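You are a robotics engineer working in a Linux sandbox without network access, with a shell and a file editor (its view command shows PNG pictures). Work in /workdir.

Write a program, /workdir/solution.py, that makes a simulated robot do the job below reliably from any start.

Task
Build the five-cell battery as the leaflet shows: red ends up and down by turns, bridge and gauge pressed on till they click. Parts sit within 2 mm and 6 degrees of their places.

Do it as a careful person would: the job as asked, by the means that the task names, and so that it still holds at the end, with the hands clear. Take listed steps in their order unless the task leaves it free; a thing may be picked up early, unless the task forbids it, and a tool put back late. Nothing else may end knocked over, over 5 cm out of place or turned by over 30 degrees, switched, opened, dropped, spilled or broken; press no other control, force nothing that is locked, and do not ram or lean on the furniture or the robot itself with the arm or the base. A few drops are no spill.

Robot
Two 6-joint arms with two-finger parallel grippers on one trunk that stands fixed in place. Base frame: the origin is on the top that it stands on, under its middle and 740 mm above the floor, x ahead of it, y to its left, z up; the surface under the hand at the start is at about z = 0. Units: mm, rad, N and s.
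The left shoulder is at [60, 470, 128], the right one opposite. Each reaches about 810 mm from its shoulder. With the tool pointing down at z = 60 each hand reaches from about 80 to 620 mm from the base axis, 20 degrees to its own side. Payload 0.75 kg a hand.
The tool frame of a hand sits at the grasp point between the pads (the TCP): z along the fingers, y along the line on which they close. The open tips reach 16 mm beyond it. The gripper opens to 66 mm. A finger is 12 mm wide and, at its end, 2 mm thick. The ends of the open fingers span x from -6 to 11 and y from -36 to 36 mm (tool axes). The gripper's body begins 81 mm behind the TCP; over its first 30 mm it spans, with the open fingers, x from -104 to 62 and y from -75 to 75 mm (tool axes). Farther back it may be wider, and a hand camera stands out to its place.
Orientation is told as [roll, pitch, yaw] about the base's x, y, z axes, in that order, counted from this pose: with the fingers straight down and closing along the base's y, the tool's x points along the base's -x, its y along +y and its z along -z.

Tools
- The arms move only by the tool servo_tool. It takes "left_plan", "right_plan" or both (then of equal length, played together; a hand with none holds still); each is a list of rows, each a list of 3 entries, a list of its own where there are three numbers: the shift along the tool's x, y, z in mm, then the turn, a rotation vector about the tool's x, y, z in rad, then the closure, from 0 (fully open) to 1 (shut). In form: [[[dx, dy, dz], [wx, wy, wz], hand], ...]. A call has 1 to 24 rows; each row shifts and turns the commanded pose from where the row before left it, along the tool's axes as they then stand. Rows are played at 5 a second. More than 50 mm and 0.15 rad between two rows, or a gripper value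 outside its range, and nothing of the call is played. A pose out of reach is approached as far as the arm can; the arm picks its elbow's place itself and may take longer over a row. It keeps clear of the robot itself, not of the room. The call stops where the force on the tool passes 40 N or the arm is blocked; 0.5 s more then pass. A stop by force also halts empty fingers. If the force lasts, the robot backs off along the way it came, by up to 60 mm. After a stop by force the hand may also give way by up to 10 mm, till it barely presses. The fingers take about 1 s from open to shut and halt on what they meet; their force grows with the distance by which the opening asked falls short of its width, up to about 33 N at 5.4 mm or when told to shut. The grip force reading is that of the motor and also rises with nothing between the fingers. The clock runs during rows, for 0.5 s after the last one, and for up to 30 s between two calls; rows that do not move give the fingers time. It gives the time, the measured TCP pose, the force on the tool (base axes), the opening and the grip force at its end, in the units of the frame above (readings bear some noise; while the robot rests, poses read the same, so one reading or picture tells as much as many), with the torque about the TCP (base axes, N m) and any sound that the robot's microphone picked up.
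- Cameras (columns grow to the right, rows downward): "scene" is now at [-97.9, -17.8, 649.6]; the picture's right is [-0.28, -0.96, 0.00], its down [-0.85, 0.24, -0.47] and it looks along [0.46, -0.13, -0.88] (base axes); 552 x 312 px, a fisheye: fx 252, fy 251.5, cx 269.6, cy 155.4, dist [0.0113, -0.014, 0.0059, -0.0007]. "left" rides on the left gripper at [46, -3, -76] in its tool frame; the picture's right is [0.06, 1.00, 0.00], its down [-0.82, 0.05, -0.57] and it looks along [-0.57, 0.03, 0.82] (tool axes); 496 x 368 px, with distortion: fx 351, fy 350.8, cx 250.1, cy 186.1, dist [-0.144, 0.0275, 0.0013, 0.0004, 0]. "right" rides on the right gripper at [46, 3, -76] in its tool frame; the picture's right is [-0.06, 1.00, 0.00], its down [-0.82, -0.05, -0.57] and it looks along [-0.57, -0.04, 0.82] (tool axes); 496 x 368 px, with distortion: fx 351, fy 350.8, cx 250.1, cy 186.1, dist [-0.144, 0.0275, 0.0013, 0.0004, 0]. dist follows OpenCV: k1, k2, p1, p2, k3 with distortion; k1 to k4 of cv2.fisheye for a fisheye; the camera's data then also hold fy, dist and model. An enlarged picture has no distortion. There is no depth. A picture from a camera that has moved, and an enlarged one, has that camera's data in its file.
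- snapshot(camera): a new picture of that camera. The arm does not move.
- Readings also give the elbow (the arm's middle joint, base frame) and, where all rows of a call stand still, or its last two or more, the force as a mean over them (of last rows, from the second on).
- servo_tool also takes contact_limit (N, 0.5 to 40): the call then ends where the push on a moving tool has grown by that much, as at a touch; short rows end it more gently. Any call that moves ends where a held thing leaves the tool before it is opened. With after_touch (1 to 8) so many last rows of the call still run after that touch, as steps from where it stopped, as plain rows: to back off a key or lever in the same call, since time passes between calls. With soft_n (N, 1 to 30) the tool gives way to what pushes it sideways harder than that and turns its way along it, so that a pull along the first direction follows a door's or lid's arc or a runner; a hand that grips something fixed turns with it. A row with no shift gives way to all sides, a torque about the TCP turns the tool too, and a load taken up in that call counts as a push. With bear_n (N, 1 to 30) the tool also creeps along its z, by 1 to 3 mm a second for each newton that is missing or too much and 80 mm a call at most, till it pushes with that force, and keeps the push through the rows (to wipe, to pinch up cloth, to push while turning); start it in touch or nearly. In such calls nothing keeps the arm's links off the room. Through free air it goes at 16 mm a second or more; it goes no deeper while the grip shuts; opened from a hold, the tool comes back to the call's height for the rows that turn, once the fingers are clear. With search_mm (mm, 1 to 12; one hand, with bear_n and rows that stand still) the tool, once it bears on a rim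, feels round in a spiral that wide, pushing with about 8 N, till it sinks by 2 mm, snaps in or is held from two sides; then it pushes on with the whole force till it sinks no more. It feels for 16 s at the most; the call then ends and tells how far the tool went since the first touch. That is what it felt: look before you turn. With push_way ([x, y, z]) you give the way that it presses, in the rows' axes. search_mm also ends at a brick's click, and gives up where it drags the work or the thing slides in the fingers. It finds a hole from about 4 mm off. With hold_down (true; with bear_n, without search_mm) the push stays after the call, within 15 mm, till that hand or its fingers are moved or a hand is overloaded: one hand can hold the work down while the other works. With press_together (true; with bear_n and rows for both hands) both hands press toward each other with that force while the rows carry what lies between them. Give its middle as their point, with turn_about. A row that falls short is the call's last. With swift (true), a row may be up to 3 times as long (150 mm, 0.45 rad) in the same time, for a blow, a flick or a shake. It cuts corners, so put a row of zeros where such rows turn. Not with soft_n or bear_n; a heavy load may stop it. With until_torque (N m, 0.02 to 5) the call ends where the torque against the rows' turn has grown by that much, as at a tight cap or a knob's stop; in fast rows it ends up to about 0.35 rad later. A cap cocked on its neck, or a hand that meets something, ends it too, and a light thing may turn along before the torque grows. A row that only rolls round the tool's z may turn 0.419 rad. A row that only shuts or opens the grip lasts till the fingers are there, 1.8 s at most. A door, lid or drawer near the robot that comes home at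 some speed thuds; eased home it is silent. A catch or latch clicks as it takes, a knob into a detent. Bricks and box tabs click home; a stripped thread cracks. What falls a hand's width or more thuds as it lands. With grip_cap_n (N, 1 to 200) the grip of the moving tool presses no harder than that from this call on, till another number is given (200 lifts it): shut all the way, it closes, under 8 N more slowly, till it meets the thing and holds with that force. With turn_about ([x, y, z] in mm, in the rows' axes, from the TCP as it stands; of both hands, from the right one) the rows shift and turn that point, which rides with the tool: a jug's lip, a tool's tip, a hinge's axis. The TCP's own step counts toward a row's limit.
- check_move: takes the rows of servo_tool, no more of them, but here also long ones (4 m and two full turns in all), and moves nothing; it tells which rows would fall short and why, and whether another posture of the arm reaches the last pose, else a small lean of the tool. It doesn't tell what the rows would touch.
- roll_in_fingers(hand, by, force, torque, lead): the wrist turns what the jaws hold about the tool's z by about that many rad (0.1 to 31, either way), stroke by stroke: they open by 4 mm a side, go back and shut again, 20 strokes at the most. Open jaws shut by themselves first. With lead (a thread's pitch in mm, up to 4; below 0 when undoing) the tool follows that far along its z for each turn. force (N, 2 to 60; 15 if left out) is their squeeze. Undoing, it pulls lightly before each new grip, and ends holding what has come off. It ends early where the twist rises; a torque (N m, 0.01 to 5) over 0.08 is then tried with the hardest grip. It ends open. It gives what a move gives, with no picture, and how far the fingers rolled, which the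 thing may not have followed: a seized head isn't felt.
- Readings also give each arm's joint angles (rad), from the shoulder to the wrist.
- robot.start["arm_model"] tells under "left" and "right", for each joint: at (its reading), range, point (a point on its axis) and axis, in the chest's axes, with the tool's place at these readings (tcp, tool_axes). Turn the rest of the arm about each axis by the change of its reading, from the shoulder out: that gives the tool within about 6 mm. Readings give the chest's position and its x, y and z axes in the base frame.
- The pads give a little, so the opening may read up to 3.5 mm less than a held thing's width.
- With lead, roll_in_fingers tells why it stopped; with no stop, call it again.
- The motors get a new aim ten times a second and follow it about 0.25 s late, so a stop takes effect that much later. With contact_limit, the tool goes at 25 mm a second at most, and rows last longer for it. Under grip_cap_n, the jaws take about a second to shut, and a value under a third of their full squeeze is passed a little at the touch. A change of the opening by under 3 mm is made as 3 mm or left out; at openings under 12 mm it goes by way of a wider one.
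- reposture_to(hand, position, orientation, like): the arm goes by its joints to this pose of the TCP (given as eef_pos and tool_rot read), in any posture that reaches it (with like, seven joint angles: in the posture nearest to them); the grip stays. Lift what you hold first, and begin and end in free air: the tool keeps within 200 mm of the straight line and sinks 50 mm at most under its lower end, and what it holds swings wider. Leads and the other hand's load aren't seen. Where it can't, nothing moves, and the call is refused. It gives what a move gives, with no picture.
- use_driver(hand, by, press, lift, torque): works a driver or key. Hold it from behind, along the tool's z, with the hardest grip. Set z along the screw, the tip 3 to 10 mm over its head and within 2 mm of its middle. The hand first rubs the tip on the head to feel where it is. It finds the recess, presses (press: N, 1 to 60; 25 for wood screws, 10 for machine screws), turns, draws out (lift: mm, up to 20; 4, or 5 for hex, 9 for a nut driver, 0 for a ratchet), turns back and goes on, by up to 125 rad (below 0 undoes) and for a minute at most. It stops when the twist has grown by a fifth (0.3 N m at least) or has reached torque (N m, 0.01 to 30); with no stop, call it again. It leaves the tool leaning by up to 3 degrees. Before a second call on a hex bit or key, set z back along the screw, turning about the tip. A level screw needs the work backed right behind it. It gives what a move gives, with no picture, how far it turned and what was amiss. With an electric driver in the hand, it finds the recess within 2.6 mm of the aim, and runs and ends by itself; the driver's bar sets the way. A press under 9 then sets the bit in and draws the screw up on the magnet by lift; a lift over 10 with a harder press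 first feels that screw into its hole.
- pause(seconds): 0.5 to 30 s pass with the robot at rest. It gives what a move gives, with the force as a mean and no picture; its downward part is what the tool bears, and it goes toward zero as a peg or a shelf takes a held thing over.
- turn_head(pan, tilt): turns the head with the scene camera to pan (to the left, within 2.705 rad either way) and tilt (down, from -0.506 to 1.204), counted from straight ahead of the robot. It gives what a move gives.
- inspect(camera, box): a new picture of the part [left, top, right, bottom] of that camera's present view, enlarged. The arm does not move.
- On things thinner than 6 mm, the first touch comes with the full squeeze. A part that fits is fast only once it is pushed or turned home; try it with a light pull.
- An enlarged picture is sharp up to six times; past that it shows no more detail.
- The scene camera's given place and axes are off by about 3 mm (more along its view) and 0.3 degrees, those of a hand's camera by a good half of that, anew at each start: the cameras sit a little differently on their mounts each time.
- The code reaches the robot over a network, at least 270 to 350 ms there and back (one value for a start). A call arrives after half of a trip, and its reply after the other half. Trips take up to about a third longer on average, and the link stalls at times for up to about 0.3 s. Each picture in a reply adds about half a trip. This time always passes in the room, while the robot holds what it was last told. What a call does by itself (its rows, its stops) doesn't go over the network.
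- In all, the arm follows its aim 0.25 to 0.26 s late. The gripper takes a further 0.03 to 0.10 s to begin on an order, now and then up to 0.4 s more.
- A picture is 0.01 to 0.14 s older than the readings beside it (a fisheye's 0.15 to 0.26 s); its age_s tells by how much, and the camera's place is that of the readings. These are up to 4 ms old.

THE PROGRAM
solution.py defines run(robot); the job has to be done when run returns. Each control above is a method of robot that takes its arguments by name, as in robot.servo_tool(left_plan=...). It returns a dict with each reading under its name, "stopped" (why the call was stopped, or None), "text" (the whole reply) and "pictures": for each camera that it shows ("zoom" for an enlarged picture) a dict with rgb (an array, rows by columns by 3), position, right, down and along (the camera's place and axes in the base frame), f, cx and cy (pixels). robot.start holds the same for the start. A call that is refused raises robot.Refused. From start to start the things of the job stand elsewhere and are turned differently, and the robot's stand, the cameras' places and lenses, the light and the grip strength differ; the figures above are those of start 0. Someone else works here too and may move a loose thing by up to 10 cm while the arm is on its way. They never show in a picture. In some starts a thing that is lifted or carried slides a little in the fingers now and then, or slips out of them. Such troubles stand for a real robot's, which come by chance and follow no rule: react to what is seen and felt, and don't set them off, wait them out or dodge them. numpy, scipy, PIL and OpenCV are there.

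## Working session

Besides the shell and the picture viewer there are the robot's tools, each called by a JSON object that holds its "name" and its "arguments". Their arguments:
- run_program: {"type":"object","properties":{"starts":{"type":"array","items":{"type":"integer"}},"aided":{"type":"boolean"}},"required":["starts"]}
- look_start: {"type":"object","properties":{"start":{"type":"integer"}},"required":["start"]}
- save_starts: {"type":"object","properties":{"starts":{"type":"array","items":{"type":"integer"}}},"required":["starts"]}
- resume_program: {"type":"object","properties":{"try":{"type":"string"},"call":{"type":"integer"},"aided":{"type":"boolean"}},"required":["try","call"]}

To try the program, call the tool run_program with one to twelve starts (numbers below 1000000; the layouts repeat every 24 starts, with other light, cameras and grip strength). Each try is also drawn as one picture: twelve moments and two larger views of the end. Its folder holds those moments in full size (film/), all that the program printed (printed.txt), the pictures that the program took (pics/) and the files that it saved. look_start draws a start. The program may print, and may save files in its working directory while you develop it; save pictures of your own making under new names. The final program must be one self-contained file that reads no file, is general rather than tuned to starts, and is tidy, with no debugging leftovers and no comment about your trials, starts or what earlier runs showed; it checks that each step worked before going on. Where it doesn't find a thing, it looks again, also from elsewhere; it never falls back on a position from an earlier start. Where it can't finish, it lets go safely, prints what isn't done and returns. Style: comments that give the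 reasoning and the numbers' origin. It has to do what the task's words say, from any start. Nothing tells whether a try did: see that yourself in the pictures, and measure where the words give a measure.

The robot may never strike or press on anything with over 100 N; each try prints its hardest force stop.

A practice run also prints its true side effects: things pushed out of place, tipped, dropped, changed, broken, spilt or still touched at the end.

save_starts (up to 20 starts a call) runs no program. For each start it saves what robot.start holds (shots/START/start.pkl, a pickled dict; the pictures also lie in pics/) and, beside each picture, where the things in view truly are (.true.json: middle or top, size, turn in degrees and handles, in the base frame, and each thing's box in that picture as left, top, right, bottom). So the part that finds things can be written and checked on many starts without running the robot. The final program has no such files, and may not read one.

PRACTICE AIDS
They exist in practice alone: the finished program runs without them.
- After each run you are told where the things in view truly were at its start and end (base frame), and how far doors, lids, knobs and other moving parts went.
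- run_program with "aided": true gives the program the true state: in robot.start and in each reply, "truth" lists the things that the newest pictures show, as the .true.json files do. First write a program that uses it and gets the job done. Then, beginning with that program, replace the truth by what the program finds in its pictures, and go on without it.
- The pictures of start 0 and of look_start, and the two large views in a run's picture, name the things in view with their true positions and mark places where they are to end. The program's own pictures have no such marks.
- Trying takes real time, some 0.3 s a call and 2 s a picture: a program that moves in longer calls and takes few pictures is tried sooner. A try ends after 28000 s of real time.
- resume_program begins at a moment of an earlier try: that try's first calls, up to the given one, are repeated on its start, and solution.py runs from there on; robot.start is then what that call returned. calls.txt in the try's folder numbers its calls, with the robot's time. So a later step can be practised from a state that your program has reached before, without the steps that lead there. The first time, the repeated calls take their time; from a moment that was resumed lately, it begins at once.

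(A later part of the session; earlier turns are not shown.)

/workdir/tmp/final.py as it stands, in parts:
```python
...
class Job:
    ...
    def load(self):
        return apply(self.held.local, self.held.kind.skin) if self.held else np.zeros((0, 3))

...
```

View /workdir/tmp/polar.png

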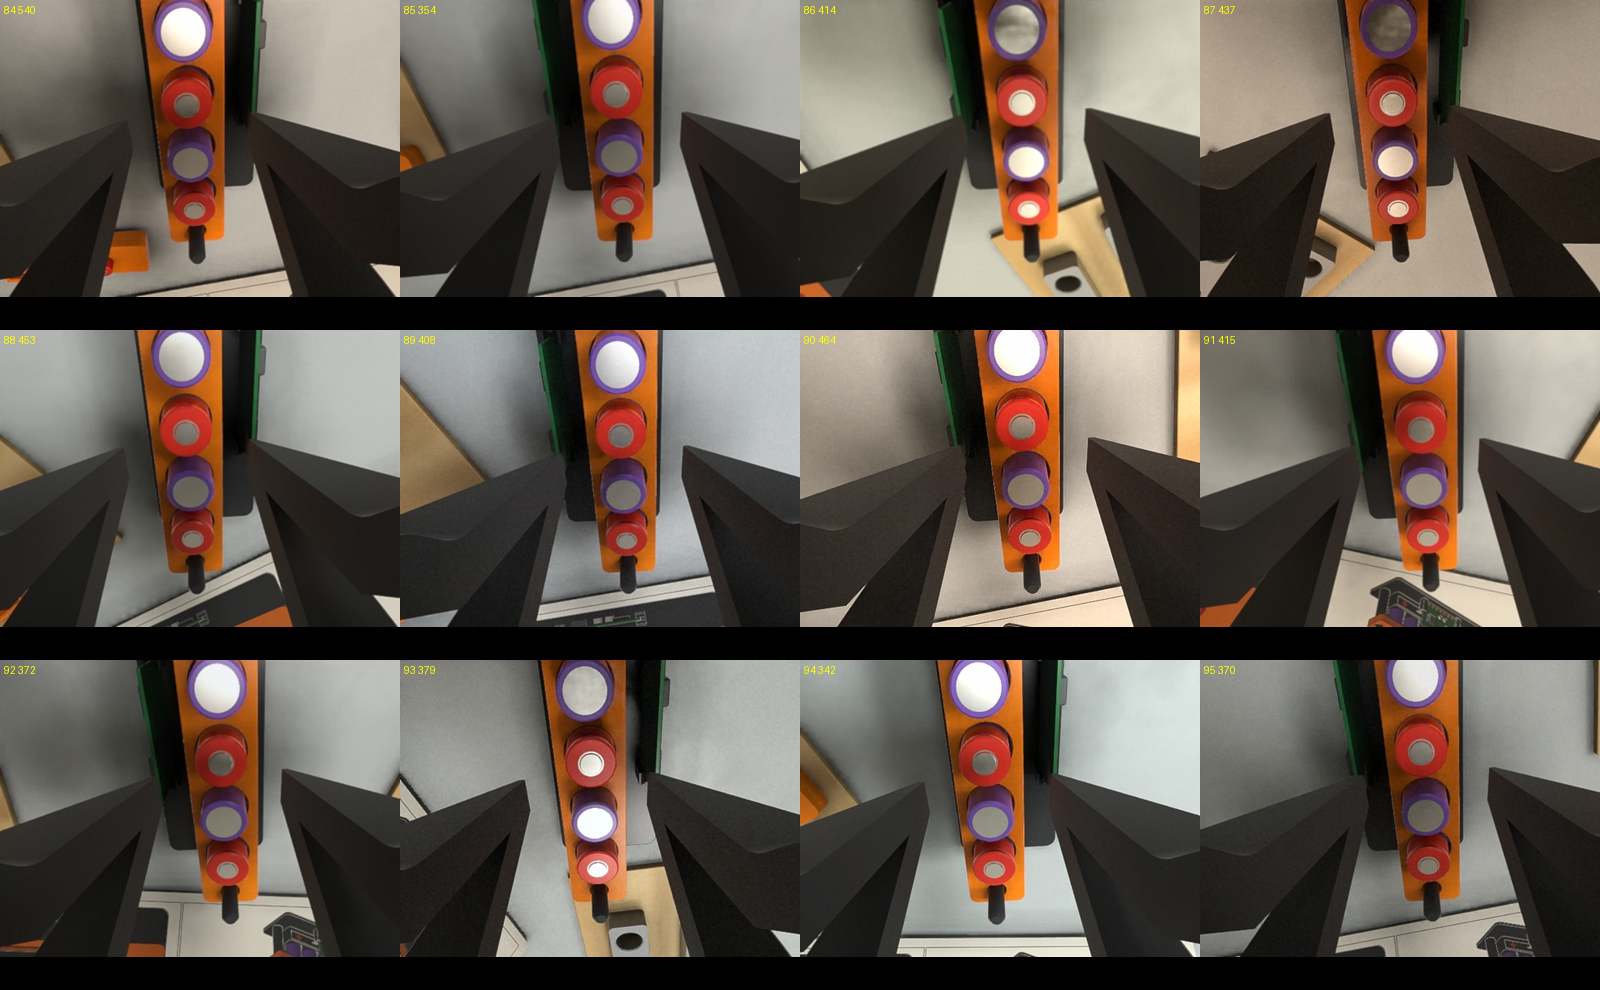

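View /workdir/tmp/polar2.png

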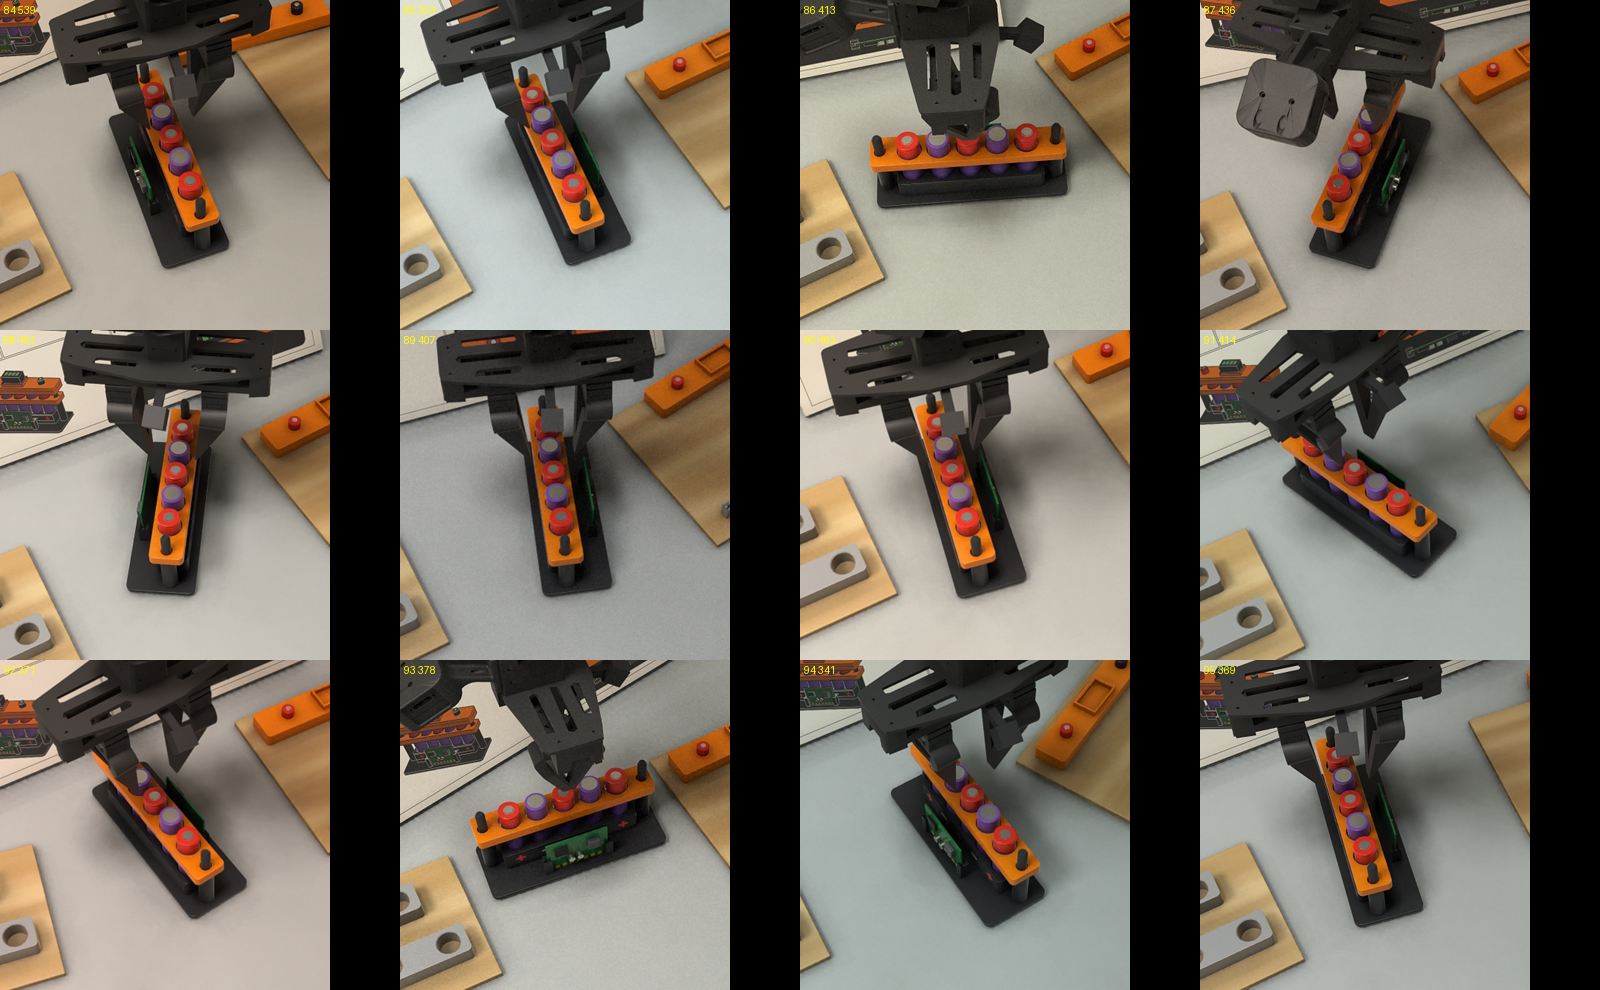

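```bash
cd /workdir; python - <<'EOF'
import glob,json,numpy as np
from PIL import Image,ImageDraw
fs=[f for f in sorted(glob.glob('runs/051_start87/pics/*_zoom.json')) if json.load(open(f))['position'][2]>500 and 330<int(f[-13:-10])<437][-8:]
sh=Image.new('RGB',(1440,720))
for n,f in enumerate(fs):
    im=Image.open(f[:-4]+'png').convert('RGB'); im.thumbnail((360,360)); sh.paste(im,(n%4*360,n//4*360)); ImageDraw.Draw(sh).text((n%4*360+4,n//4*360+4),f[-13:-10],fill='yellow')
sh.save('tmp/a.png')
EOF
```

```text
(no output)
```

View /workdir/tmp/a.png

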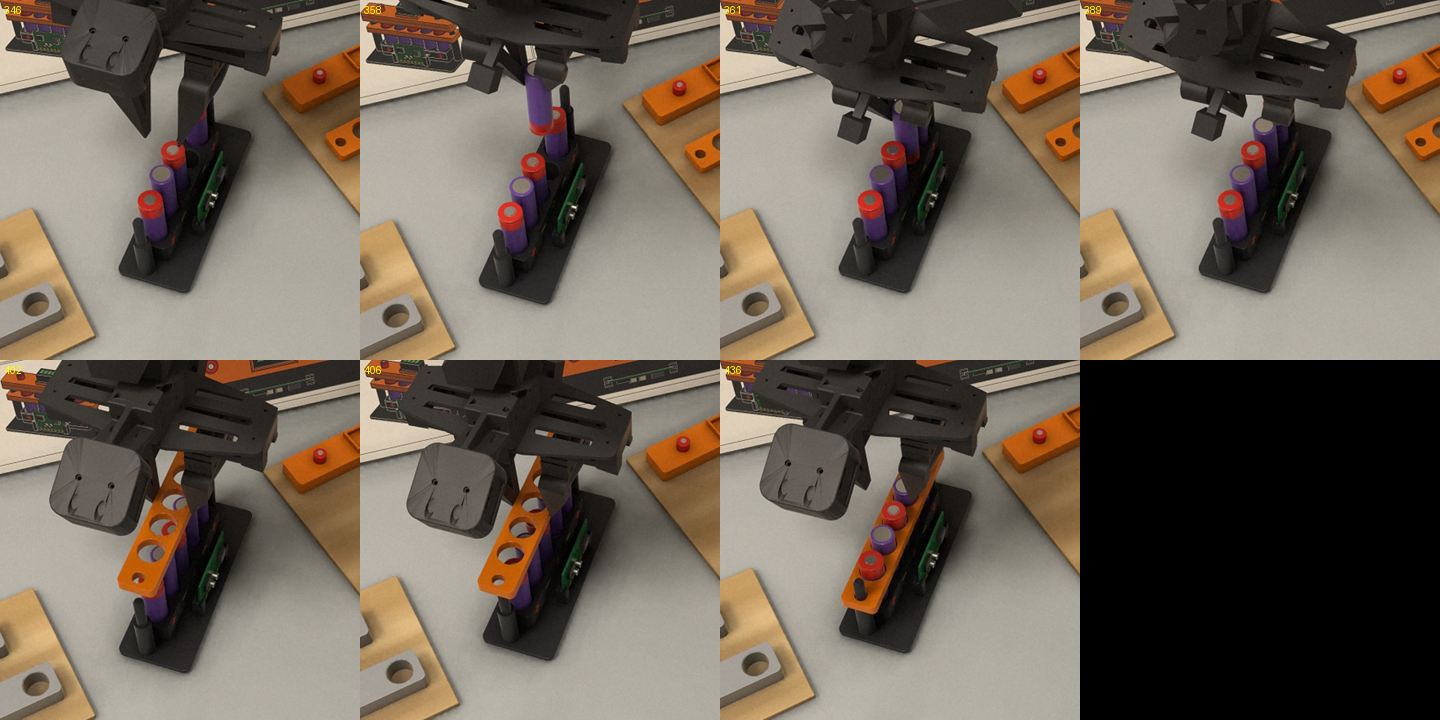

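{"name": "run_program", "arguments": {"starts": [96,97,98,99,100,101,102,103,104,105,106,107]}}

```text
start 96: the program ran to its end; ended at 612 s after 373 calls; force stops 0; side effects: none; picture: runs/052_start96/film.png
truly, at the start (base frame, mm): cell holder middle [273.0, -145.0, 39.0], turned -166.0 degrees; green protection card middle [221.0, -411.0, 25.0], turned -75.0 degrees; purple lithium cell middle [262.0, 10.0, 39.0], turned -90.0 degrees; purple lithium cell middle [262.0, 60.0, 39.0], turned -90.0 degrees; purple lithium cell middle [318.0, -15.0, 39.0], turned -90.0 degrees; purple lithium cell middle [318.0, 35.0, 39.0], turned -90.0 degrees; purple lithium cell middle [157.0, -45.0, 9.0], turned -171.0 degrees; orange cell spacer middle [291.0, -433.0, 11.0], turned -75.0 degrees; orange contact bridge middle [361.0, -400.0, 18.0], turned 88.0 degrees; charge gauge module middle [212.0, -490.0, 13.0], turned -4.0 degrees; blue workshop t-shirt middle [328.0, 308.0, 44.0], its own corners (two of the hem, then the upper outer ends) [[422.0, 316.0, 4.0], [318.0, 288.0, 2.0], [408.0, 436.0, 12.0], [397.0, 248.0, 1.0]], the middle of its top edge [217.0, 340.0, 4.0], 12% lying open; lamp test box middle [485.0, 735.0, 48.0], turned -90.0 degrees; pack parts board middle [295.0, -432.0, 10.0], turned -75.0 degrees; yellow test lead middle [305.0, 739.0, 3.0]; battery leaflet middle [542.0, -226.0, 133.0], turned -89.0 degrees; blue test lead middle [230.0, 739.0, 3.0]
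truly, at the end (base frame, mm): cell holder middle [275.0, -144.0, 39.0], turned -165.0 degrees; green protection card middle [269.0, -121.0, 25.0], turned -165.0 degrees; orange cell spacer middle [277.0, -151.0, 53.0], turned 15.0 degrees; orange contact bridge middle [277.0, -151.0, 83.0], turned -165.0 degrees; charge gauge module middle [277.0, -151.0, 94.0], turned 15.0 degrees; blue workshop t-shirt middle [328.0, 308.0, 44.0], its own corners (two of the hem, then the upper outer ends) [[422.0, 316.0, 4.0], [318.0, 288.0, 2.0], [408.0, 436.0, 12.0], [397.0, 248.0, 1.0]], the middle of its top edge [217.0, 340.0, 4.0], 12% lying open; pack parts board middle [294.0, -432.0, 10.0], turned -75.0 degrees; lamp test box middle [485.0, 735.0, 48.0], turned -90.0 degrees; yellow test lead middle [305.0, 739.0, 3.0]; blue test lead middle [230.0, 739.0, 3.0]; battery leaflet middle [542.0, -226.0, 133.0], turned -89.0 degrees; yellow banana plug middle [325.0, 840.0, 6.0], turned -1.0 degrees; yellow banana plug middle [285.0, 840.0, 6.0], turned -2.0 degrees; blue banana plug middle [250.0, 840.0, 6.0], turned -176.0 degrees
The battery is built; bridge and gauge have clicked.

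start 97: the program ran to its end; ended at 691 s after 439 calls; force stops 0; side effects: none; picture: runs/052_start97/film.png
truly, at the start (base frame, mm): cell holder middle [312.0, -155.0, 39.0], turned -4.0 degrees; green protection card middle [224.0, -364.0, 25.0], turned -80.0 degrees; purple lithium cell middle [135.0, 74.0, 9.0], turned -22.0 degrees; purple lithium cell middle [276.0, 66.0, 39.0], turned -98.0 degrees; purple lithium cell middle [321.0, -16.0, 39.0], turned -98.0 degrees; purple lithium cell middle [328.0, 34.0, 39.0], turned -98.0 degrees; purple lithium cell middle [232.0, -107.0, 9.0], turned 110.0 degrees; orange cell spacer middle [292.0, -392.0, 11.0], turned -80.0 degrees; orange contact bridge middle [354.0, -380.0, 18.0], turned -80.0 degrees; charge gauge module middle [210.0, -424.0, 13.0], turned -5.0 degrees; blue workshop t-shirt middle [328.0, 308.0, 44.0], its own corners (two of the hem, then the upper outer ends) [[422.0, 316.0, 4.0], [318.0, 288.0, 2.0], [408.0, 436.0, 12.0], [397.0, 248.0, 1.0]], the middle of its top edge [217.0, 340.0, 4.0], 12% lying open; lamp test box middle [485.0, 735.0, 48.0], turned -90.0 degrees; yellow test lead middle [305.0, 739.0, 3.0]; battery leaflet middle [549.0, -256.0, 133.0], turned -93.0 degrees; pack parts board middle [297.0, -391.0, 10.0], turned -80.0 degrees; blue test lead middle [230.0, 739.0, 3.0]
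truly, at the end (base frame, mm): cell holder middle [313.0, -155.0, 39.0], turned -5.0 degrees; green protection card middle [311.0, -177.0, 25.0], turned -5.0 degrees; orange contact bridge middle [313.0, -147.0, 83.0], turned -5.0 degrees; charge gauge module middle [313.0, -147.0, 94.0], turned -5.0 degrees; blue workshop t-shirt middle [328.0, 308.0, 44.0], its own corners (two of the hem, then the upper outer ends) [[422.0, 316.0, 4.0], [318.0, 288.0, 2.0], [408.0, 436.0, 12.0], [397.0, 248.0, 1.0]], the middle of its top edge [217.0, 340.0, 4.0], 12% lying open; pack parts board middle [301.0, -390.0, 10.0], turned -79.0 degrees; lamp test box middle [485.0, 735.0, 48.0], turned -90.0 degrees; yellow test lead middle [305.0, 739.0, 3.0]; blue test lead middle [230.0, 739.0, 3.0]; battery leaflet middle [549.0, -256.0, 133.0], turned -93.0 degrees; yellow banana plug middle [325.0, 840.0, 6.0], turned -1.0 degrees; yellow banana plug middle [285.0, 840.0, 6.0], turned -2.0 degrees; blue banana plug middle [250.0, 840.0, 6.0], turned -176.0 degrees
A setback: the gauge is not where it was.
The battery is built; bridge and gauge have clicked.

start 98: the program ran to its end; ended at 793 s after 471 calls; force stops 0; side effects: none; picture: runs/052_start98/film.png
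truly, at the start (base frame, mm): cell holder middle [317.0, -192.0, 39.0], turned 171.0 degrees; green protection card middle [233.0, -365.0, 25.0], turned -90.0 degrees; purple lithium cell middle [139.0, 2.0, 9.0], turned 5.0 degrees; purple lithium cell middle [266.0, 65.0, 39.0], turned -94.0 degrees; purple lithium cell middle [320.0, -51.0, 15.0], turned 59.0 degrees; purple lithium cell middle [321.0, 37.0, 39.0], turned -94.0 degrees; purple lithium cell middle [263.0, -60.0, 15.0], turned 87.0 degrees; orange cell spacer middle [295.0, -405.0, 11.0], turned -90.0 degrees; orange contact bridge middle [389.0, -360.0, 17.0], turned -78.0 degrees; charge gauge module middle [194.0, -497.0, 9.0], turned -100.0 degrees; blue workshop t-shirt middle [328.0, 308.0, 44.0], its own corners (two of the hem, then the upper outer ends) [[422.0, 316.0, 4.0], [318.0, 288.0, 2.0], [408.0, 436.0, 12.0], [397.0, 248.0, 1.0]], the middle of its top edge [217.0, 340.0, 4.0], 12% lying open; pack parts board middle [300.0, -405.0, 10.0], turned -90.0 degrees; lamp test box middle [485.0, 735.0, 48.0], turned -90.0 degrees; yellow test lead middle [305.0, 739.0, 3.0]; blue test lead middle [230.0, 739.0, 3.0]; yellow banana plug middle [325.0, 840.0, 6.0], turned -1.0 degrees
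truly, at the end (base frame, mm): cell holder middle [318.0, -191.0, 39.0], turned 171.0 degrees; green protection card middle [322.0, -169.0, 25.0], turned 171.0 degrees; orange cell spacer middle [317.0, -199.0, 53.0], turned 171.0 degrees; orange contact bridge middle [317.0, -199.0, 83.0], turned 171.0 degrees; charge gauge module middle [317.0, -199.0, 94.0], turned 171.0 degrees; blue workshop t-shirt middle [328.0, 308.0, 44.0], its own corners (two of the hem, then the upper outer ends) [[422.0, 316.0, 4.0], [318.0, 288.0, 2.0], [408.0, 436.0, 12.0], [397.0, 248.0, 1.0]], the middle of its top edge [217.0, 340.0, 4.0], 12% lying open; pack parts board middle [300.0, -405.0, 10.0], turned -90.0 degrees; lamp test box middle [485.0, 735.0, 48.0], turned -90.0 degrees; yellow test lead middle [305.0, 739.0, 3.0]; blue test lead middle [230.0, 739.0, 3.0]; yellow banana plug middle [325.0, 840.0, 6.0], turned -1.0 degrees; yellow banana plug middle [285.0, 840.0, 6.0], turned -2.0 degrees; blue banana plug middle [250.0, 840.0, 6.0], turned -176.0 degrees
The battery is built; bridge and gauge have clicked.

start 99: the program ran to its end; ended at 707 s after 495 calls; force stops 0; side effects: none; picture: runs/052_start99/film.png
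truly, at the start (base frame, mm): cell holder middle [330.0, -204.0, 39.0], turned -116.0 degrees; green protection card middle [233.0, -365.0, 25.0], turned -90.0 degrees; purple lithium cell middle [231.0, 5.0, 15.0], turned 16.0 degrees; purple lithium cell middle [264.0, 58.0, 39.0], turned -88.0 degrees; purple lithium cell middle [287.0, -65.0, 15.0], turned 118.0 degrees; purple lithium cell middle [321.0, 34.0, 39.0], turned -88.0 degrees; purple lithium cell middle [234.0, -65.0, 15.0], turned 165.0 degrees; orange cell spacer middle [295.0, -405.0, 11.0], turned -90.0 degrees; orange contact bridge middle [358.0, -405.0, 18.0], turned -90.0 degrees; charge gauge module middle [221.0, -499.0, 15.0], turned 41.0 degrees; blue workshop t-shirt middle [328.0, 308.0, 44.0], its own corners (two of the hem, then the upper outer ends) [[422.0, 316.0, 4.0], [318.0, 288.0, 2.0], [408.0, 436.0, 12.0], [397.0, 248.0, 1.0]], the middle of its top edge [217.0, 340.0, 4.0], 12% lying open; lamp test box middle [485.0, 735.0, 48.0], turned -90.0 degrees; pack parts board middle [300.0, -405.0, 10.0], turned -90.0 degrees; yellow test lead middle [305.0, 739.0, 3.0]; blue test lead middle [230.0, 739.0, 3.0]; yellow banana plug middle [325.0, 840.0, 6.0], turned -1.0 degrees
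truly, at the end (base frame, mm): cell holder middle [334.0, -207.0, 39.0], turned -115.0 degrees; green protection card middle [314.0, -197.0, 25.0], turned -115.0 degrees; orange cell spacer middle [341.0, -211.0, 53.0], turned -115.0 degrees; orange contact bridge middle [341.0, -210.0, 83.0], turned -115.0 degrees; charge gauge module middle [341.0, -210.0, 94.0], turned 65.0 degrees; blue workshop t-shirt middle [328.0, 308.0, 44.0], its own corners (two of the hem, then the upper outer ends) [[422.0, 316.0, 4.0], [318.0, 288.0, 2.0], [408.0, 436.0, 12.0], [397.0, 248.0, 1.0]], the middle of its top edge [217.0, 340.0, 4.0], 12% lying open; pack parts board middle [299.0, -404.0, 10.0], turned -90.0 degrees; lamp test box middle [485.0, 735.0, 48.0], turned -90.0 degrees; yellow test lead middle [305.0, 739.0, 3.0]; blue test lead middle [230.0, 739.0, 3.0]; yellow banana plug middle [325.0, 840.0, 6.0], turned -1.0 degrees; yellow banana plug middle [285.0, 840.0, 6.0], turned -2.0 degrees; battery leaflet middle [513.0, -137.0, 133.0], turned -89.0 degrees; blue banana plug middle [250.0, 840.0, 6.0], turned -176.0 degrees
The battery is built; bridge and gauge have clicked.

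start 100: the program ran to its end; ended at 628 s after 393 calls; force stops 0; side effects: none; picture: runs/052_start100/film.png
truly, at the start (base frame, mm): cell holder middle [341.0, -180.0, 39.0], turned 104.0 degrees; green protection card middle [233.0, -365.0, 25.0], turned -90.0 degrees; purple lithium cell middle [142.0, 32.0, 9.0], turned -33.0 degrees; purple lithium cell middle [266.0, 59.0, 39.0], turned -85.0 degrees; purple lithium cell middle [329.0, -11.0, 39.0], turned -85.0 degrees; purple lithium cell middle [324.0, 39.0, 39.0], turned -85.0 degrees; purple lithium cell middle [244.0, -71.0, 15.0], turned 3.0 degrees; orange cell spacer middle [295.0, -405.0, 11.0], turned -90.0 degrees; orange contact bridge middle [356.0, -426.0, 18.0], turned 98.0 degrees; charge gauge module middle [210.0, -489.0, 14.0], turned -173.0 degrees; blue workshop t-shirt middle [328.0, 308.0, 44.0], its own corners (two of the hem, then the upper outer ends) [[422.0, 316.0, 4.0], [318.0, 288.0, 2.0], [408.0, 436.0, 12.0], [397.0, 248.0, 1.0]], the middle of its top edge [217.0, 340.0, 4.0], 12% lying open; lamp test box middle [485.0, 735.0, 48.0], turned -90.0 degrees; pack parts board middle [300.0, -405.0, 10.0], turned -90.0 degrees; yellow test lead middle [305.0, 739.0, 3.0]; blue test lead middle [230.0, 739.0, 3.0]; battery leaflet middle [546.0, -118.0, 133.0], turned -82.0 degrees
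truly, at the end (base frame, mm): cell holder middle [341.0, -181.0, 39.0], turned 103.0 degrees; green protection card middle [363.0, -175.0, 25.0], turned 103.0 degrees; orange cell spacer middle [332.0, -182.0, 53.0], turned -77.0 degrees; orange contact bridge middle [333.0, -182.0, 83.0], turned 103.0 degrees; charge gauge module middle [333.0, -182.0, 94.0], turned -77.0 degrees; blue workshop t-shirt middle [328.0, 308.0, 44.0], its own corners (two of the hem, then the upper outer ends) [[422.0, 316.0, 4.0], [318.0, 288.0, 2.0], [408.0, 436.0, 12.0], [397.0, 248.0, 1.0]], the middle of its top edge [217.0, 340.0, 4.0], 12% lying open; pack parts board middle [297.0, -405.0, 10.0], turned -90.0 degrees; lamp test box middle [485.0, 735.0, 48.0], turned -90.0 degrees; yellow test lead middle [305.0, 739.0, 3.0]; blue test lead middle [230.0, 739.0, 3.0]; yellow banana plug middle [325.0, 840.0, 6.0], turned -1.0 degrees; yellow banana plug middle [285.0, 840.0, 6.0], turned -2.0 degrees; blue banana plug middle [250.0, 840.0, 6.0], turned -176.0 degrees
The battery is built; bridge and gauge have clicked.

start 101: the program ran to its end; ended at 735 s after 431 calls; force stops 0; side effects: none; picture: runs/052_start101/film.png
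truly, at the start (base frame, mm): cell holder middle [335.0, -146.0, 39.0], turned -8.0 degrees; green protection card middle [233.0, -365.0, 25.0], turned -90.0 degrees; purple lithium cell middle [231.0, 6.0, 15.0], turned 170.0 degrees; purple lithium cell middle [262.0, 60.0, 39.0], turned -90.0 degrees; purple lithium cell middle [336.0, -55.0, 15.0], turned 163.0 degrees; purple lithium cell middle [318.0, 35.0, 39.0], turned -90.0 degrees; purple lithium cell middle [262.0, -40.0, 39.0], turned -90.0 degrees; orange cell spacer middle [295.0, -405.0, 11.0], turned -90.0 degrees; orange contact bridge middle [358.0, -405.0, 18.0], turned -90.0 degrees; charge gauge module middle [195.0, -458.0, 9.0], turned -97.0 degrees; cell rack board middle [290.0, 10.0, 11.0], turned -90.0 degrees; battery leaflet middle [546.0, -289.0, 133.0], turned -91.0 degrees; pack parts board middle [300.0, -405.0, 10.0], turned -90.0 degrees; blue workshop t-shirt middle [328.0, 307.0, 44.0], its own corners (two of the hem, then the upper outer ends) [[422.0, 316.0, 4.0], [318.0, 288.0, 2.0], [409.0, 436.0, 12.0], [397.0, 248.0, 1.0]], the middle of its top edge [218.0, 340.0, 4.0], 12% lying open
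truly, at the end (base frame, mm): cell holder middle [337.0, -145.0, 39.0], turned -9.0 degrees; green protection card middle [333.0, -168.0, 25.0], turned -9.0 degrees; purple lithium cell middle [314.0, -134.0, 39.0], turned -173.0 degrees; purple lithium cell middle [386.0, -145.0, 39.0], turned 161.0 degrees; purple lithium cell middle [362.0, -141.0, 39.0], turned -174.0 degrees; orange cell spacer middle [338.0, -137.0, 53.0], turned 172.0 degrees; orange contact bridge middle [338.0, -137.0, 83.0], turned -9.0 degrees; charge gauge module middle [338.0, -137.0, 94.0], turned -9.0 degrees; blue workshop t-shirt middle [328.0, 307.0, 44.0], its own corners (two of the hem, then the upper outer ends) [[422.0, 316.0, 4.0], [318.0, 288.0, 2.0], [409.0, 436.0, 12.0], [397.0, 248.0, 1.0]], the middle of its top edge [218.0, 340.0, 4.0], 12% lying open; pack parts board middle [297.0, -405.0, 10.0], turned -90.0 degrees; battery leaflet middle [546.0, -289.0, 133.0], turned -91.0 degrees; yellow test lead middle [305.0, 739.0, 3.0]; lamp test box middle [485.0, 735.0, 48.0], turned -90.0 degrees; blue test lead middle [230.0, 739.0, 3.0]
The battery is built; bridge and gauge have clicked.

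start 102: the program ran to its end; ended at 691 s after 420 calls; force stops 0; side effects: none; picture: runs/052_start102/film.png
truly, at the start (base frame, mm): cell holder middle [260.0, -249.0, 39.0], turned 176.0 degrees; green protection card middle [224.0, -375.0, 25.0], turned -89.0 degrees; purple lithium cell middle [233.0, 15.0, 15.0], turned 158.0 degrees; purple lithium cell middle [262.0, 60.0, 39.0], turned -90.0 degrees; purple lithium cell middle [322.0, -50.0, 15.0], turned -105.0 degrees; purple lithium cell middle [318.0, 35.0, 39.0], turned -90.0 degrees; purple lithium cell middle [246.0, -123.0, 9.0], turned 91.0 degrees; orange cell spacer middle [286.0, -414.0, 11.0], turned -89.0 degrees; orange contact bridge middle [371.0, -449.0, 18.0], turned 64.0 degrees; charge gauge module middle [223.0, -435.0, 15.0], turned 82.0 degrees; cell rack board middle [290.0, 10.0, 11.0], turned -90.0 degrees; pack parts board middle [291.0, -414.0, 10.0], turned -89.0 degrees; blue workshop t-shirt middle [328.0, 307.0, 44.0], its own corners (two of the hem, then the upper outer ends) [[422.0, 316.0, 4.0], [318.0, 288.0, 2.0], [409.0, 436.0, 12.0], [397.0, 248.0, 1.0]], the middle of its top edge [218.0, 340.0, 4.0], 12% lying open; battery leaflet middle [553.0, -245.0, 133.0], turned -87.0 degrees
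truly, at the end (base frame, mm): cell holder middle [260.0, -250.0, 39.0], turned 175.0 degrees; green protection card middle [262.0, -228.0, 25.0], turned 175.0 degrees; purple lithium cell middle [283.0, -260.0, 39.0], turned -170.0 degrees; purple lithium cell middle [259.0, -258.0, 39.0], turned 83.0 degrees; purple lithium cell middle [235.0, -256.0, 39.0], turned -171.0 degrees; purple lithium cell middle [307.0, -262.0, 39.0], turned 85.0 degrees; orange cell spacer middle [259.0, -258.0, 53.0], turned 175.0 degrees; orange contact bridge middle [259.0, -258.0, 83.0], turned 175.0 degrees; charge gauge module middle [259.0, -258.0, 94.0], turned -5.0 degrees; blue workshop t-shirt middle [328.0, 307.0, 44.0], its own corners (two of the hem, then the upper outer ends) [[422.0, 316.0, 4.0], [318.0, 288.0, 2.0], [409.0, 436.0, 12.0], [397.0, 248.0, 1.0]], the middle of its top edge [218.0, 340.0, 4.0], 12% lying open; pack parts board middle [296.0, -415.0, 10.0], turned -90.0 degrees; battery leaflet middle [553.0, -245.0, 133.0], turned -87.0 degrees; yellow test lead middle [305.0, 739.0, 3.0]; lamp test box middle [485.0, 735.0, 48.0], turned -90.0 degrees; blue test lead middle [230.0, 739.0, 3.0]
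The battery is built; bridge and gauge have clicked.

start 103: the program ran to its end; ended at 564 s after 377 calls; force stops 0; side effects: none; picture: runs/052_start103/film.png
truly, at the start (base frame, mm): cell holder middle [272.0, -172.0, 39.0], turned -145.0 degrees; green protection card middle [234.0, -366.0, 25.0], turned -92.0 degrees; purple lithium cell middle [258.0, 10.0, 39.0], turned -90.0 degrees; purple lithium cell middle [258.0, 60.0, 39.0], turned -90.0 degrees; purple lithium cell middle [314.0, -15.0, 39.0], turned -90.0 degrees; purple lithium cell middle [314.0, 35.0, 39.0], turned -90.0 degrees; purple lithium cell middle [259.0, -40.0, 39.0], turned -90.0 degrees; orange cell spacer middle [295.0, -407.0, 11.0], turned -92.0 degrees; orange contact bridge middle [358.0, -409.0, 18.0], turned -92.0 degrees; charge gauge module middle [204.0, -507.0, 12.0], turned 101.0 degrees; cell rack board middle [286.0, 10.0, 11.0], turned -90.0 degrees; battery leaflet middle [544.0, -115.0, 133.0], turned -100.0 degrees; pack parts board middle [300.0, -407.0, 10.0], turned -92.0 degrees; blue workshop t-shirt middle [328.0, 308.0, 44.0], its own corners (two of the hem, then the upper outer ends) [[422.0, 316.0, 4.0], [318.0, 288.0, 2.0], [408.0, 436.0, 12.0], [397.0, 248.0, 1.0]], the middle of its top edge [217.0, 340.0, 4.0], 12% lying open
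truly, at the end (base frame, mm): cell holder middle [272.0, -173.0, 39.0], turned -146.0 degrees; green protection card middle [259.0, -154.0, 25.0], turned -146.0 degrees; purple lithium cell middle [237.0, -206.0, 39.0], turned -115.0 degrees; purple lithium cell middle [296.0, -166.0, 39.0], turned -131.0 degrees; purple lithium cell middle [276.0, -179.0, 39.0], turned -100.0 degrees; purple lithium cell middle [257.0, -193.0, 39.0], turned -115.0 degrees; purple lithium cell middle [316.0, -152.0, 39.0], turned -131.0 degrees; orange cell spacer middle [276.0, -179.0, 53.0], turned -146.0 degrees; orange contact bridge middle [276.0, -179.0, 83.0], turned -146.0 degrees; charge gauge module middle [276.0, -179.0, 94.0], turned -146.0 degrees; blue workshop t-shirt middle [328.0, 308.0, 44.0], its own corners (two of the hem, then the upper outer ends) [[422.0, 316.0, 4.0], [318.0, 288.0, 2.0], [408.0, 436.0, 12.0], [397.0, 248.0, 1.0]], the middle of its top edge [217.0, 340.0, 4.0], 12% lying open; pack parts board middle [297.0, -407.0, 10.0], turned -92.0 degrees; yellow test lead middle [305.0, 739.0, 3.0]; lamp test box middle [485.0, 735.0, 48.0], turned -90.0 degrees; blue test lead middle [230.0, 739.0, 3.0]
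A setback: the bridge is not where it was.
The battery is built; bridge and gauge have clicked.

start 104: the program ran to its end; ended at 569 s after 396 calls; force stops 0; side effects: none; picture: runs/052_start104/film.png
truly, at the start (base frame, mm): cell holder middle [306.0, -229.0, 39.0], turned -178.0 degrees; green protection card middle [218.0, -429.0, 25.0], turned -90.0 degrees; purple lithium cell middle [260.0, -37.0, 39.0], turned -94.0 degrees; purple lithium cell middle [264.0, 13.0, 39.0], turned -94.0 degrees; purple lithium cell middle [315.0, -66.0, 39.0], turned -94.0 degrees; purple lithium cell middle [318.0, -16.0, 39.0], turned -94.0 degrees; purple lithium cell middle [286.0, -113.0, 15.0], turned 174.0 degrees; orange cell spacer middle [280.0, -469.0, 11.0], turned -90.0 degrees; orange contact bridge middle [337.0, -413.0, 18.0], turned 89.0 degrees; charge gauge module middle [221.0, -519.0, 15.0], turned -90.0 degrees; blue workshop t-shirt middle [328.0, 257.0, 44.0], its own corners (two of the hem, then the upper outer ends) [[422.0, 266.0, 4.0], [318.0, 238.0, 2.0], [409.0, 386.0, 12.0], [397.0, 198.0, 1.0]], the middle of its top edge [218.0, 290.0, 4.0], 12% lying open; lamp test box middle [485.0, 685.0, 48.0], turned -90.0 degrees; yellow test lead middle [305.0, 689.0, 3.0]; blue test lead middle [230.0, 689.0, 3.0]; yellow banana plug middle [325.0, 790.0, 6.0], turned -1.0 degrees; pack parts board middle [285.0, -469.0, 10.0], turned -90.0 degrees
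truly, at the end (base frame, mm): cell holder middle [308.0, -231.0, 39.0], turned -178.0 degrees; green protection card middle [308.0, -208.0, 25.0], turned -178.0 degrees; purple lithium cell middle [357.0, -237.0, 39.0], turned -152.0 degrees; purple lithium cell middle [333.0, -238.0, 39.0], turned -151.0 degrees; orange cell spacer middle [309.0, -239.0, 53.0], turned 2.0 degrees; orange contact bridge middle [309.0, -239.0, 83.0], turned -178.0 degrees; charge gauge module middle [309.0, -239.0, 94.0], turned 2.0 degrees; pack parts board middle [283.0, -468.0, 10.0], turned -90.0 degrees; blue workshop t-shirt middle [328.0, 257.0, 44.0], its own corners (two of the hem, then the upper outer ends) [[422.0, 266.0, 4.0], [318.0, 238.0, 2.0], [409.0, 386.0, 12.0], [397.0, 198.0, 1.0]], the middle of its top edge [218.0, 290.0, 4.0], 12% lying open; lamp test box middle [485.0, 685.0, 48.0], turned -90.0 degrees; yellow test lead middle [305.0, 689.0, 3.0]; blue test lead middle [230.0, 689.0, 3.0]; yellow banana plug middle [325.0, 790.0, 6.0], turned -1.0 degrees; yellow banana plug middle [285.0, 790.0, 6.0], turned -2.0 degrees; blue banana plug middle [250.0, 790.0, 6.0], turned -176.0 degrees; blue banana plug middle [210.0, 790.0, 6.0], turned -38.0 degrees
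The battery is built; bridge and gauge have clicked.

start 105: the program ran to its end; ended at 742 s after 479 calls; force stops 0; side effects: none; picture: runs/052_start105/film.png
truly, at the start (base frame, mm): cell holder middle [282.0, -190.0, 39.0], turned -91.0 degrees; green protection card middle [223.0, -351.0, 25.0], turned -88.0 degrees; purple lithium cell middle [258.0, 10.0, 39.0], turned -92.0 degrees; purple lithium cell middle [259.0, 60.0, 39.0], turned -92.0 degrees; purple lithium cell middle [313.0, -17.0, 39.0], turned -92.0 degrees; purple lithium cell middle [315.0, 33.0, 39.0], turned -92.0 degrees; purple lithium cell middle [256.0, -40.0, 39.0], turned -92.0 degrees; orange cell spacer middle [287.0, -389.0, 11.0], turned -88.0 degrees; orange contact bridge middle [350.0, -386.0, 18.0], turned -88.0 degrees; charge gauge module middle [225.0, -508.0, 9.0], turned -167.0 degrees; cell rack board middle [286.0, 9.0, 11.0], turned -92.0 degrees; battery leaflet middle [545.0, -284.0, 133.0], turned -101.0 degrees; pack parts board middle [292.0, -388.0, 10.0], turned -88.0 degrees; blue workshop t-shirt middle [328.0, 307.0, 44.0], its own corners (two of the hem, then the upper outer ends) [[422.0, 316.0, 4.0], [318.0, 288.0, 2.0], [409.0, 436.0, 12.0], [397.0, 248.0, 1.0]], the middle of its top edge [218.0, 340.0, 4.0], 12% lying open
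truly, at the end (base frame, mm): cell holder middle [283.0, -187.0, 39.0], turned -91.0 degrees; green protection card middle [261.0, -187.0, 25.0], turned -91.0 degrees; purple lithium cell middle [291.0, -235.0, 39.0], turned -62.0 degrees; purple lithium cell middle [291.0, -211.0, 39.0], turned -79.0 degrees; purple lithium cell middle [292.0, -187.0, 39.0], turned -107.0 degrees; purple lithium cell middle [292.0, -163.0, 39.0], turned -62.0 degrees; purple lithium cell middle [292.0, -139.0, 39.0], turned -77.0 degrees; orange cell spacer middle [291.0, -187.0, 53.0], turned 90.0 degrees; orange contact bridge middle [291.0, -187.0, 83.0], turned -91.0 degrees; charge gauge module middle [291.0, -187.0, 94.0], turned 89.0 degrees; blue workshop t-shirt middle [328.0, 307.0, 44.0], its own corners (two of the hem, then the upper outer ends) [[422.0, 316.0, 4.0], [318.0, 288.0, 2.0], [409.0, 436.0, 12.0], [397.0, 248.0, 1.0]], the middle of its top edge [218.0, 340.0, 4.0], 12% lying open; pack parts board middle [288.0, -389.0, 10.0], turned -87.0 degrees; battery leaflet middle [545.0, -284.0, 133.0], turned -101.0 degrees; yellow test lead middle [305.0, 739.0, 3.0]; lamp test box middle [485.0, 735.0, 48.0], turned -90.0 degrees; blue test lead middle [230.0, 739.0, 3.0]
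A setback: the part has left the fingers.
A setback: stopped in row 6 (right hand): the force on the tool changed by as much as was asked; the commanded pose now lies on the row's line, as far along as the tool got.
A setback: no grip reaches the spacer.
The battery is built; bridge and gauge have clicked.

start 106: the program ran to its end; ended at 762 s after 509 calls; force stops 0; side effects: none; picture: runs/052_start106/film.png
truly, at the start (base frame, mm): cell holder middle [282.0, -215.0, 39.0], turned 165.0 degrees; green protection card middle [228.0, -362.0, 25.0], turned -94.0 degrees; purple lithium cell middle [173.0, 51.0, 9.0], turned -41.0 degrees; purple lithium cell middle [262.0, 60.0, 39.0], turned -90.0 degrees; purple lithium cell middle [325.0, -44.0, 15.0], turned 96.0 degrees; purple lithium cell middle [318.0, 35.0, 39.0], turned -90.0 degrees; purple lithium cell middle [259.0, -105.0, 9.0], turned -93.0 degrees; orange cell spacer middle [286.0, -407.0, 11.0], turned -94.0 degrees; orange contact bridge middle [368.0, -476.0, 18.0], turned -71.0 degrees; charge gauge module middle [224.0, -452.0, 15.0], turned -94.0 degrees; pack parts board middle [291.0, -407.0, 10.0], turned -94.0 degrees; blue workshop t-shirt middle [328.0, 308.0, 44.0], its own corners (two of the hem, then the upper outer ends) [[422.0, 316.0, 4.0], [318.0, 288.0, 2.0], [408.0, 436.0, 12.0], [397.0, 248.0, 1.0]], the middle of its top edge [217.0, 340.0, 4.0], 12% lying open; battery leaflet middle [502.0, -153.0, 133.0], turned -90.0 degrees; lamp test box middle [485.0, 735.0, 48.0], turned -90.0 degrees; yellow test lead middle [305.0, 739.0, 3.0]; blue test lead middle [230.0, 739.0, 3.0]
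truly, at the end (base frame, mm): cell holder middle [284.0, -213.0, 39.0], turned 165.0 degrees; purple lithium cell middle [329.0, -233.0, 39.0], turned -67.0 degrees; orange cell spacer middle [282.0, -221.0, 53.0], turned 165.0 degrees; orange contact bridge middle [282.0, -221.0, 83.0], turned 165.0 degrees; charge gauge module middle [282.0, -221.0, 94.0], turned -15.0 degrees; pack parts board middle [287.0, -407.0, 10.0], turned -94.0 degrees; blue workshop t-shirt middle [328.0, 308.0, 44.0], its own corners (two of the hem, then the upper outer ends) [[422.0, 316.0, 4.0], [318.0, 288.0, 2.0], [408.0, 436.0, 12.0], [397.0, 248.0, 1.0]], the middle of its top edge [217.0, 340.0, 4.0], 12% lying open; lamp test box middle [485.0, 735.0, 48.0], turned -90.0 degrees; yellow test lead middle [305.0, 739.0, 3.0]; battery leaflet middle [502.0, -153.0, 133.0], turned -90.0 degrees; blue test lead middle [230.0, 739.0, 3.0]
The battery is built; bridge and gauge have clicked.

start 107: the program ran to its end; ended at 942 s after 629 calls; force stops 0; side effects: none; picture: runs/052_start107/film.png
truly, at the start (base frame, mm): cell holder middle [276.0, -176.0, 39.0], turned 8.0 degrees; green protection card middle [233.0, -365.0, 25.0], turned -90.0 degrees; purple lithium cell middle [232.0, 18.0, 15.0], turned -12.0 degrees; purple lithium cell middle [262.0, 60.0, 39.0], turned -90.0 degrees; purple lithium cell middle [317.0, -88.0, 13.0], turned 24.0 degrees; purple lithium cell middle [318.0, 35.0, 39.0], turned -90.0 degrees; purple lithium cell middle [294.0, -134.0, 9.0], turned -82.0 degrees; orange cell spacer middle [295.0, -405.0, 11.0], turned -90.0 degrees; orange contact bridge middle [397.0, -406.0, 16.0], turned -96.0 degrees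; charge gauge module middle [205.0, -503.0, 11.0], turned -57.0 degrees; cell rack board middle [290.0, 10.0, 11.0], turned -90.0 degrees; pack parts board middle [300.0, -405.0, 10.0], turned -90.0 degrees; battery leaflet middle [552.0, -226.0, 133.0], turned -91.0 degrees; blue workshop t-shirt middle [328.0, 307.0, 44.0], its own corners (two of the hem, then the upper outer ends) [[422.0, 316.0, 4.0], [318.0, 288.0, 2.0], [409.0, 436.0, 12.0], [397.0, 248.0, 1.0]], the middle of its top edge [218.0, 340.0, 4.0], 12% lying open
truly, at the end (base frame, mm): cell holder middle [277.0, -176.0, 39.0], turned 8.0 degrees; purple lithium cell middle [299.0, -165.0, 39.0], turned -157.0 degrees; purple lithium cell middle [276.0, -168.0, 39.0], turned -158.0 degrees; purple lithium cell middle [252.0, -171.0, 39.0], turned -8.0 degrees; purple lithium cell middle [228.0, -175.0, 39.0], turned 18.0 degrees; orange cell spacer middle [276.0, -168.0, 53.0], turned -172.0 degrees; orange contact bridge middle [276.0, -168.0, 83.0], turned 8.0 degrees; charge gauge module middle [276.0, -168.0, 94.0], turned 8.0 degrees; blue workshop t-shirt middle [328.0, 307.0, 44.0], its own corners (two of the hem, then the upper outer ends) [[422.0, 316.0, 4.0], [318.0, 288.0, 2.0], [409.0, 436.0, 12.0], [397.0, 248.0, 1.0]], the middle of its top edge [218.0, 340.0, 4.0], 12% lying open; pack parts board middle [295.0, -405.0, 10.0], turned -90.0 degrees; battery leaflet middle [552.0, -226.0, 133.0], turned -91.0 degrees; yellow test lead middle [305.0, 739.0, 3.0]; lamp test box middle [485.0, 735.0, 48.0], turned -90.0 degrees; blue test lead middle [230.0, 739.0, 3.0]
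A setback: the gauge is not where it was.
A setback: the gauge is not where it was.
The battery is built; bridge and gauge have clicked.
```

```bash
cd /workdir; python - <<'EOF'
s=open('tmp/polar.py').read()
a=s.index('H={'); b=s.index('sheets=')
s=s[:a]+"H={96:(275,-144,0),97:(313,-155,0),98:(318,-191,0),99:(334,-207,0),100:(341,-181,0),101:(337,-145,0),102:(260,-250,0),103:(272,-173,0),104:(308,-231,0),105:(283,-187,0),106:(284,-213,0),107:(277,-176,0)}\n"+s[b:]
open('tmp/polar_b.py','w').write(s.replace('051_','052_'))
EOF
python tmp/polar_b.py && echo done; for s in 97 103 105 107; do echo; echo $s; cat runs/052_start$s/printed.txt; done
```

```text
done

97
A setback: the gauge is not where it was.
The battery is built; bridge and gauge have clicked.

103
A setback: the bridge is not where it was.
The battery is built; bridge and gauge have clicked.

105
A setback: the part has left the fingers.
A setback: stopped in row 6 (right hand): the force on the tool changed by as much as was asked; the commanded pose now lies on the row's line, as far along as the tool got.
A setback: no grip reaches the spacer.
The battery is built; bridge and gauge have clicked.

107
A setback: the gauge is not where it was.
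A setback: the gauge is not where it was.
The battery is built; bridge and gauge have clicked.
```

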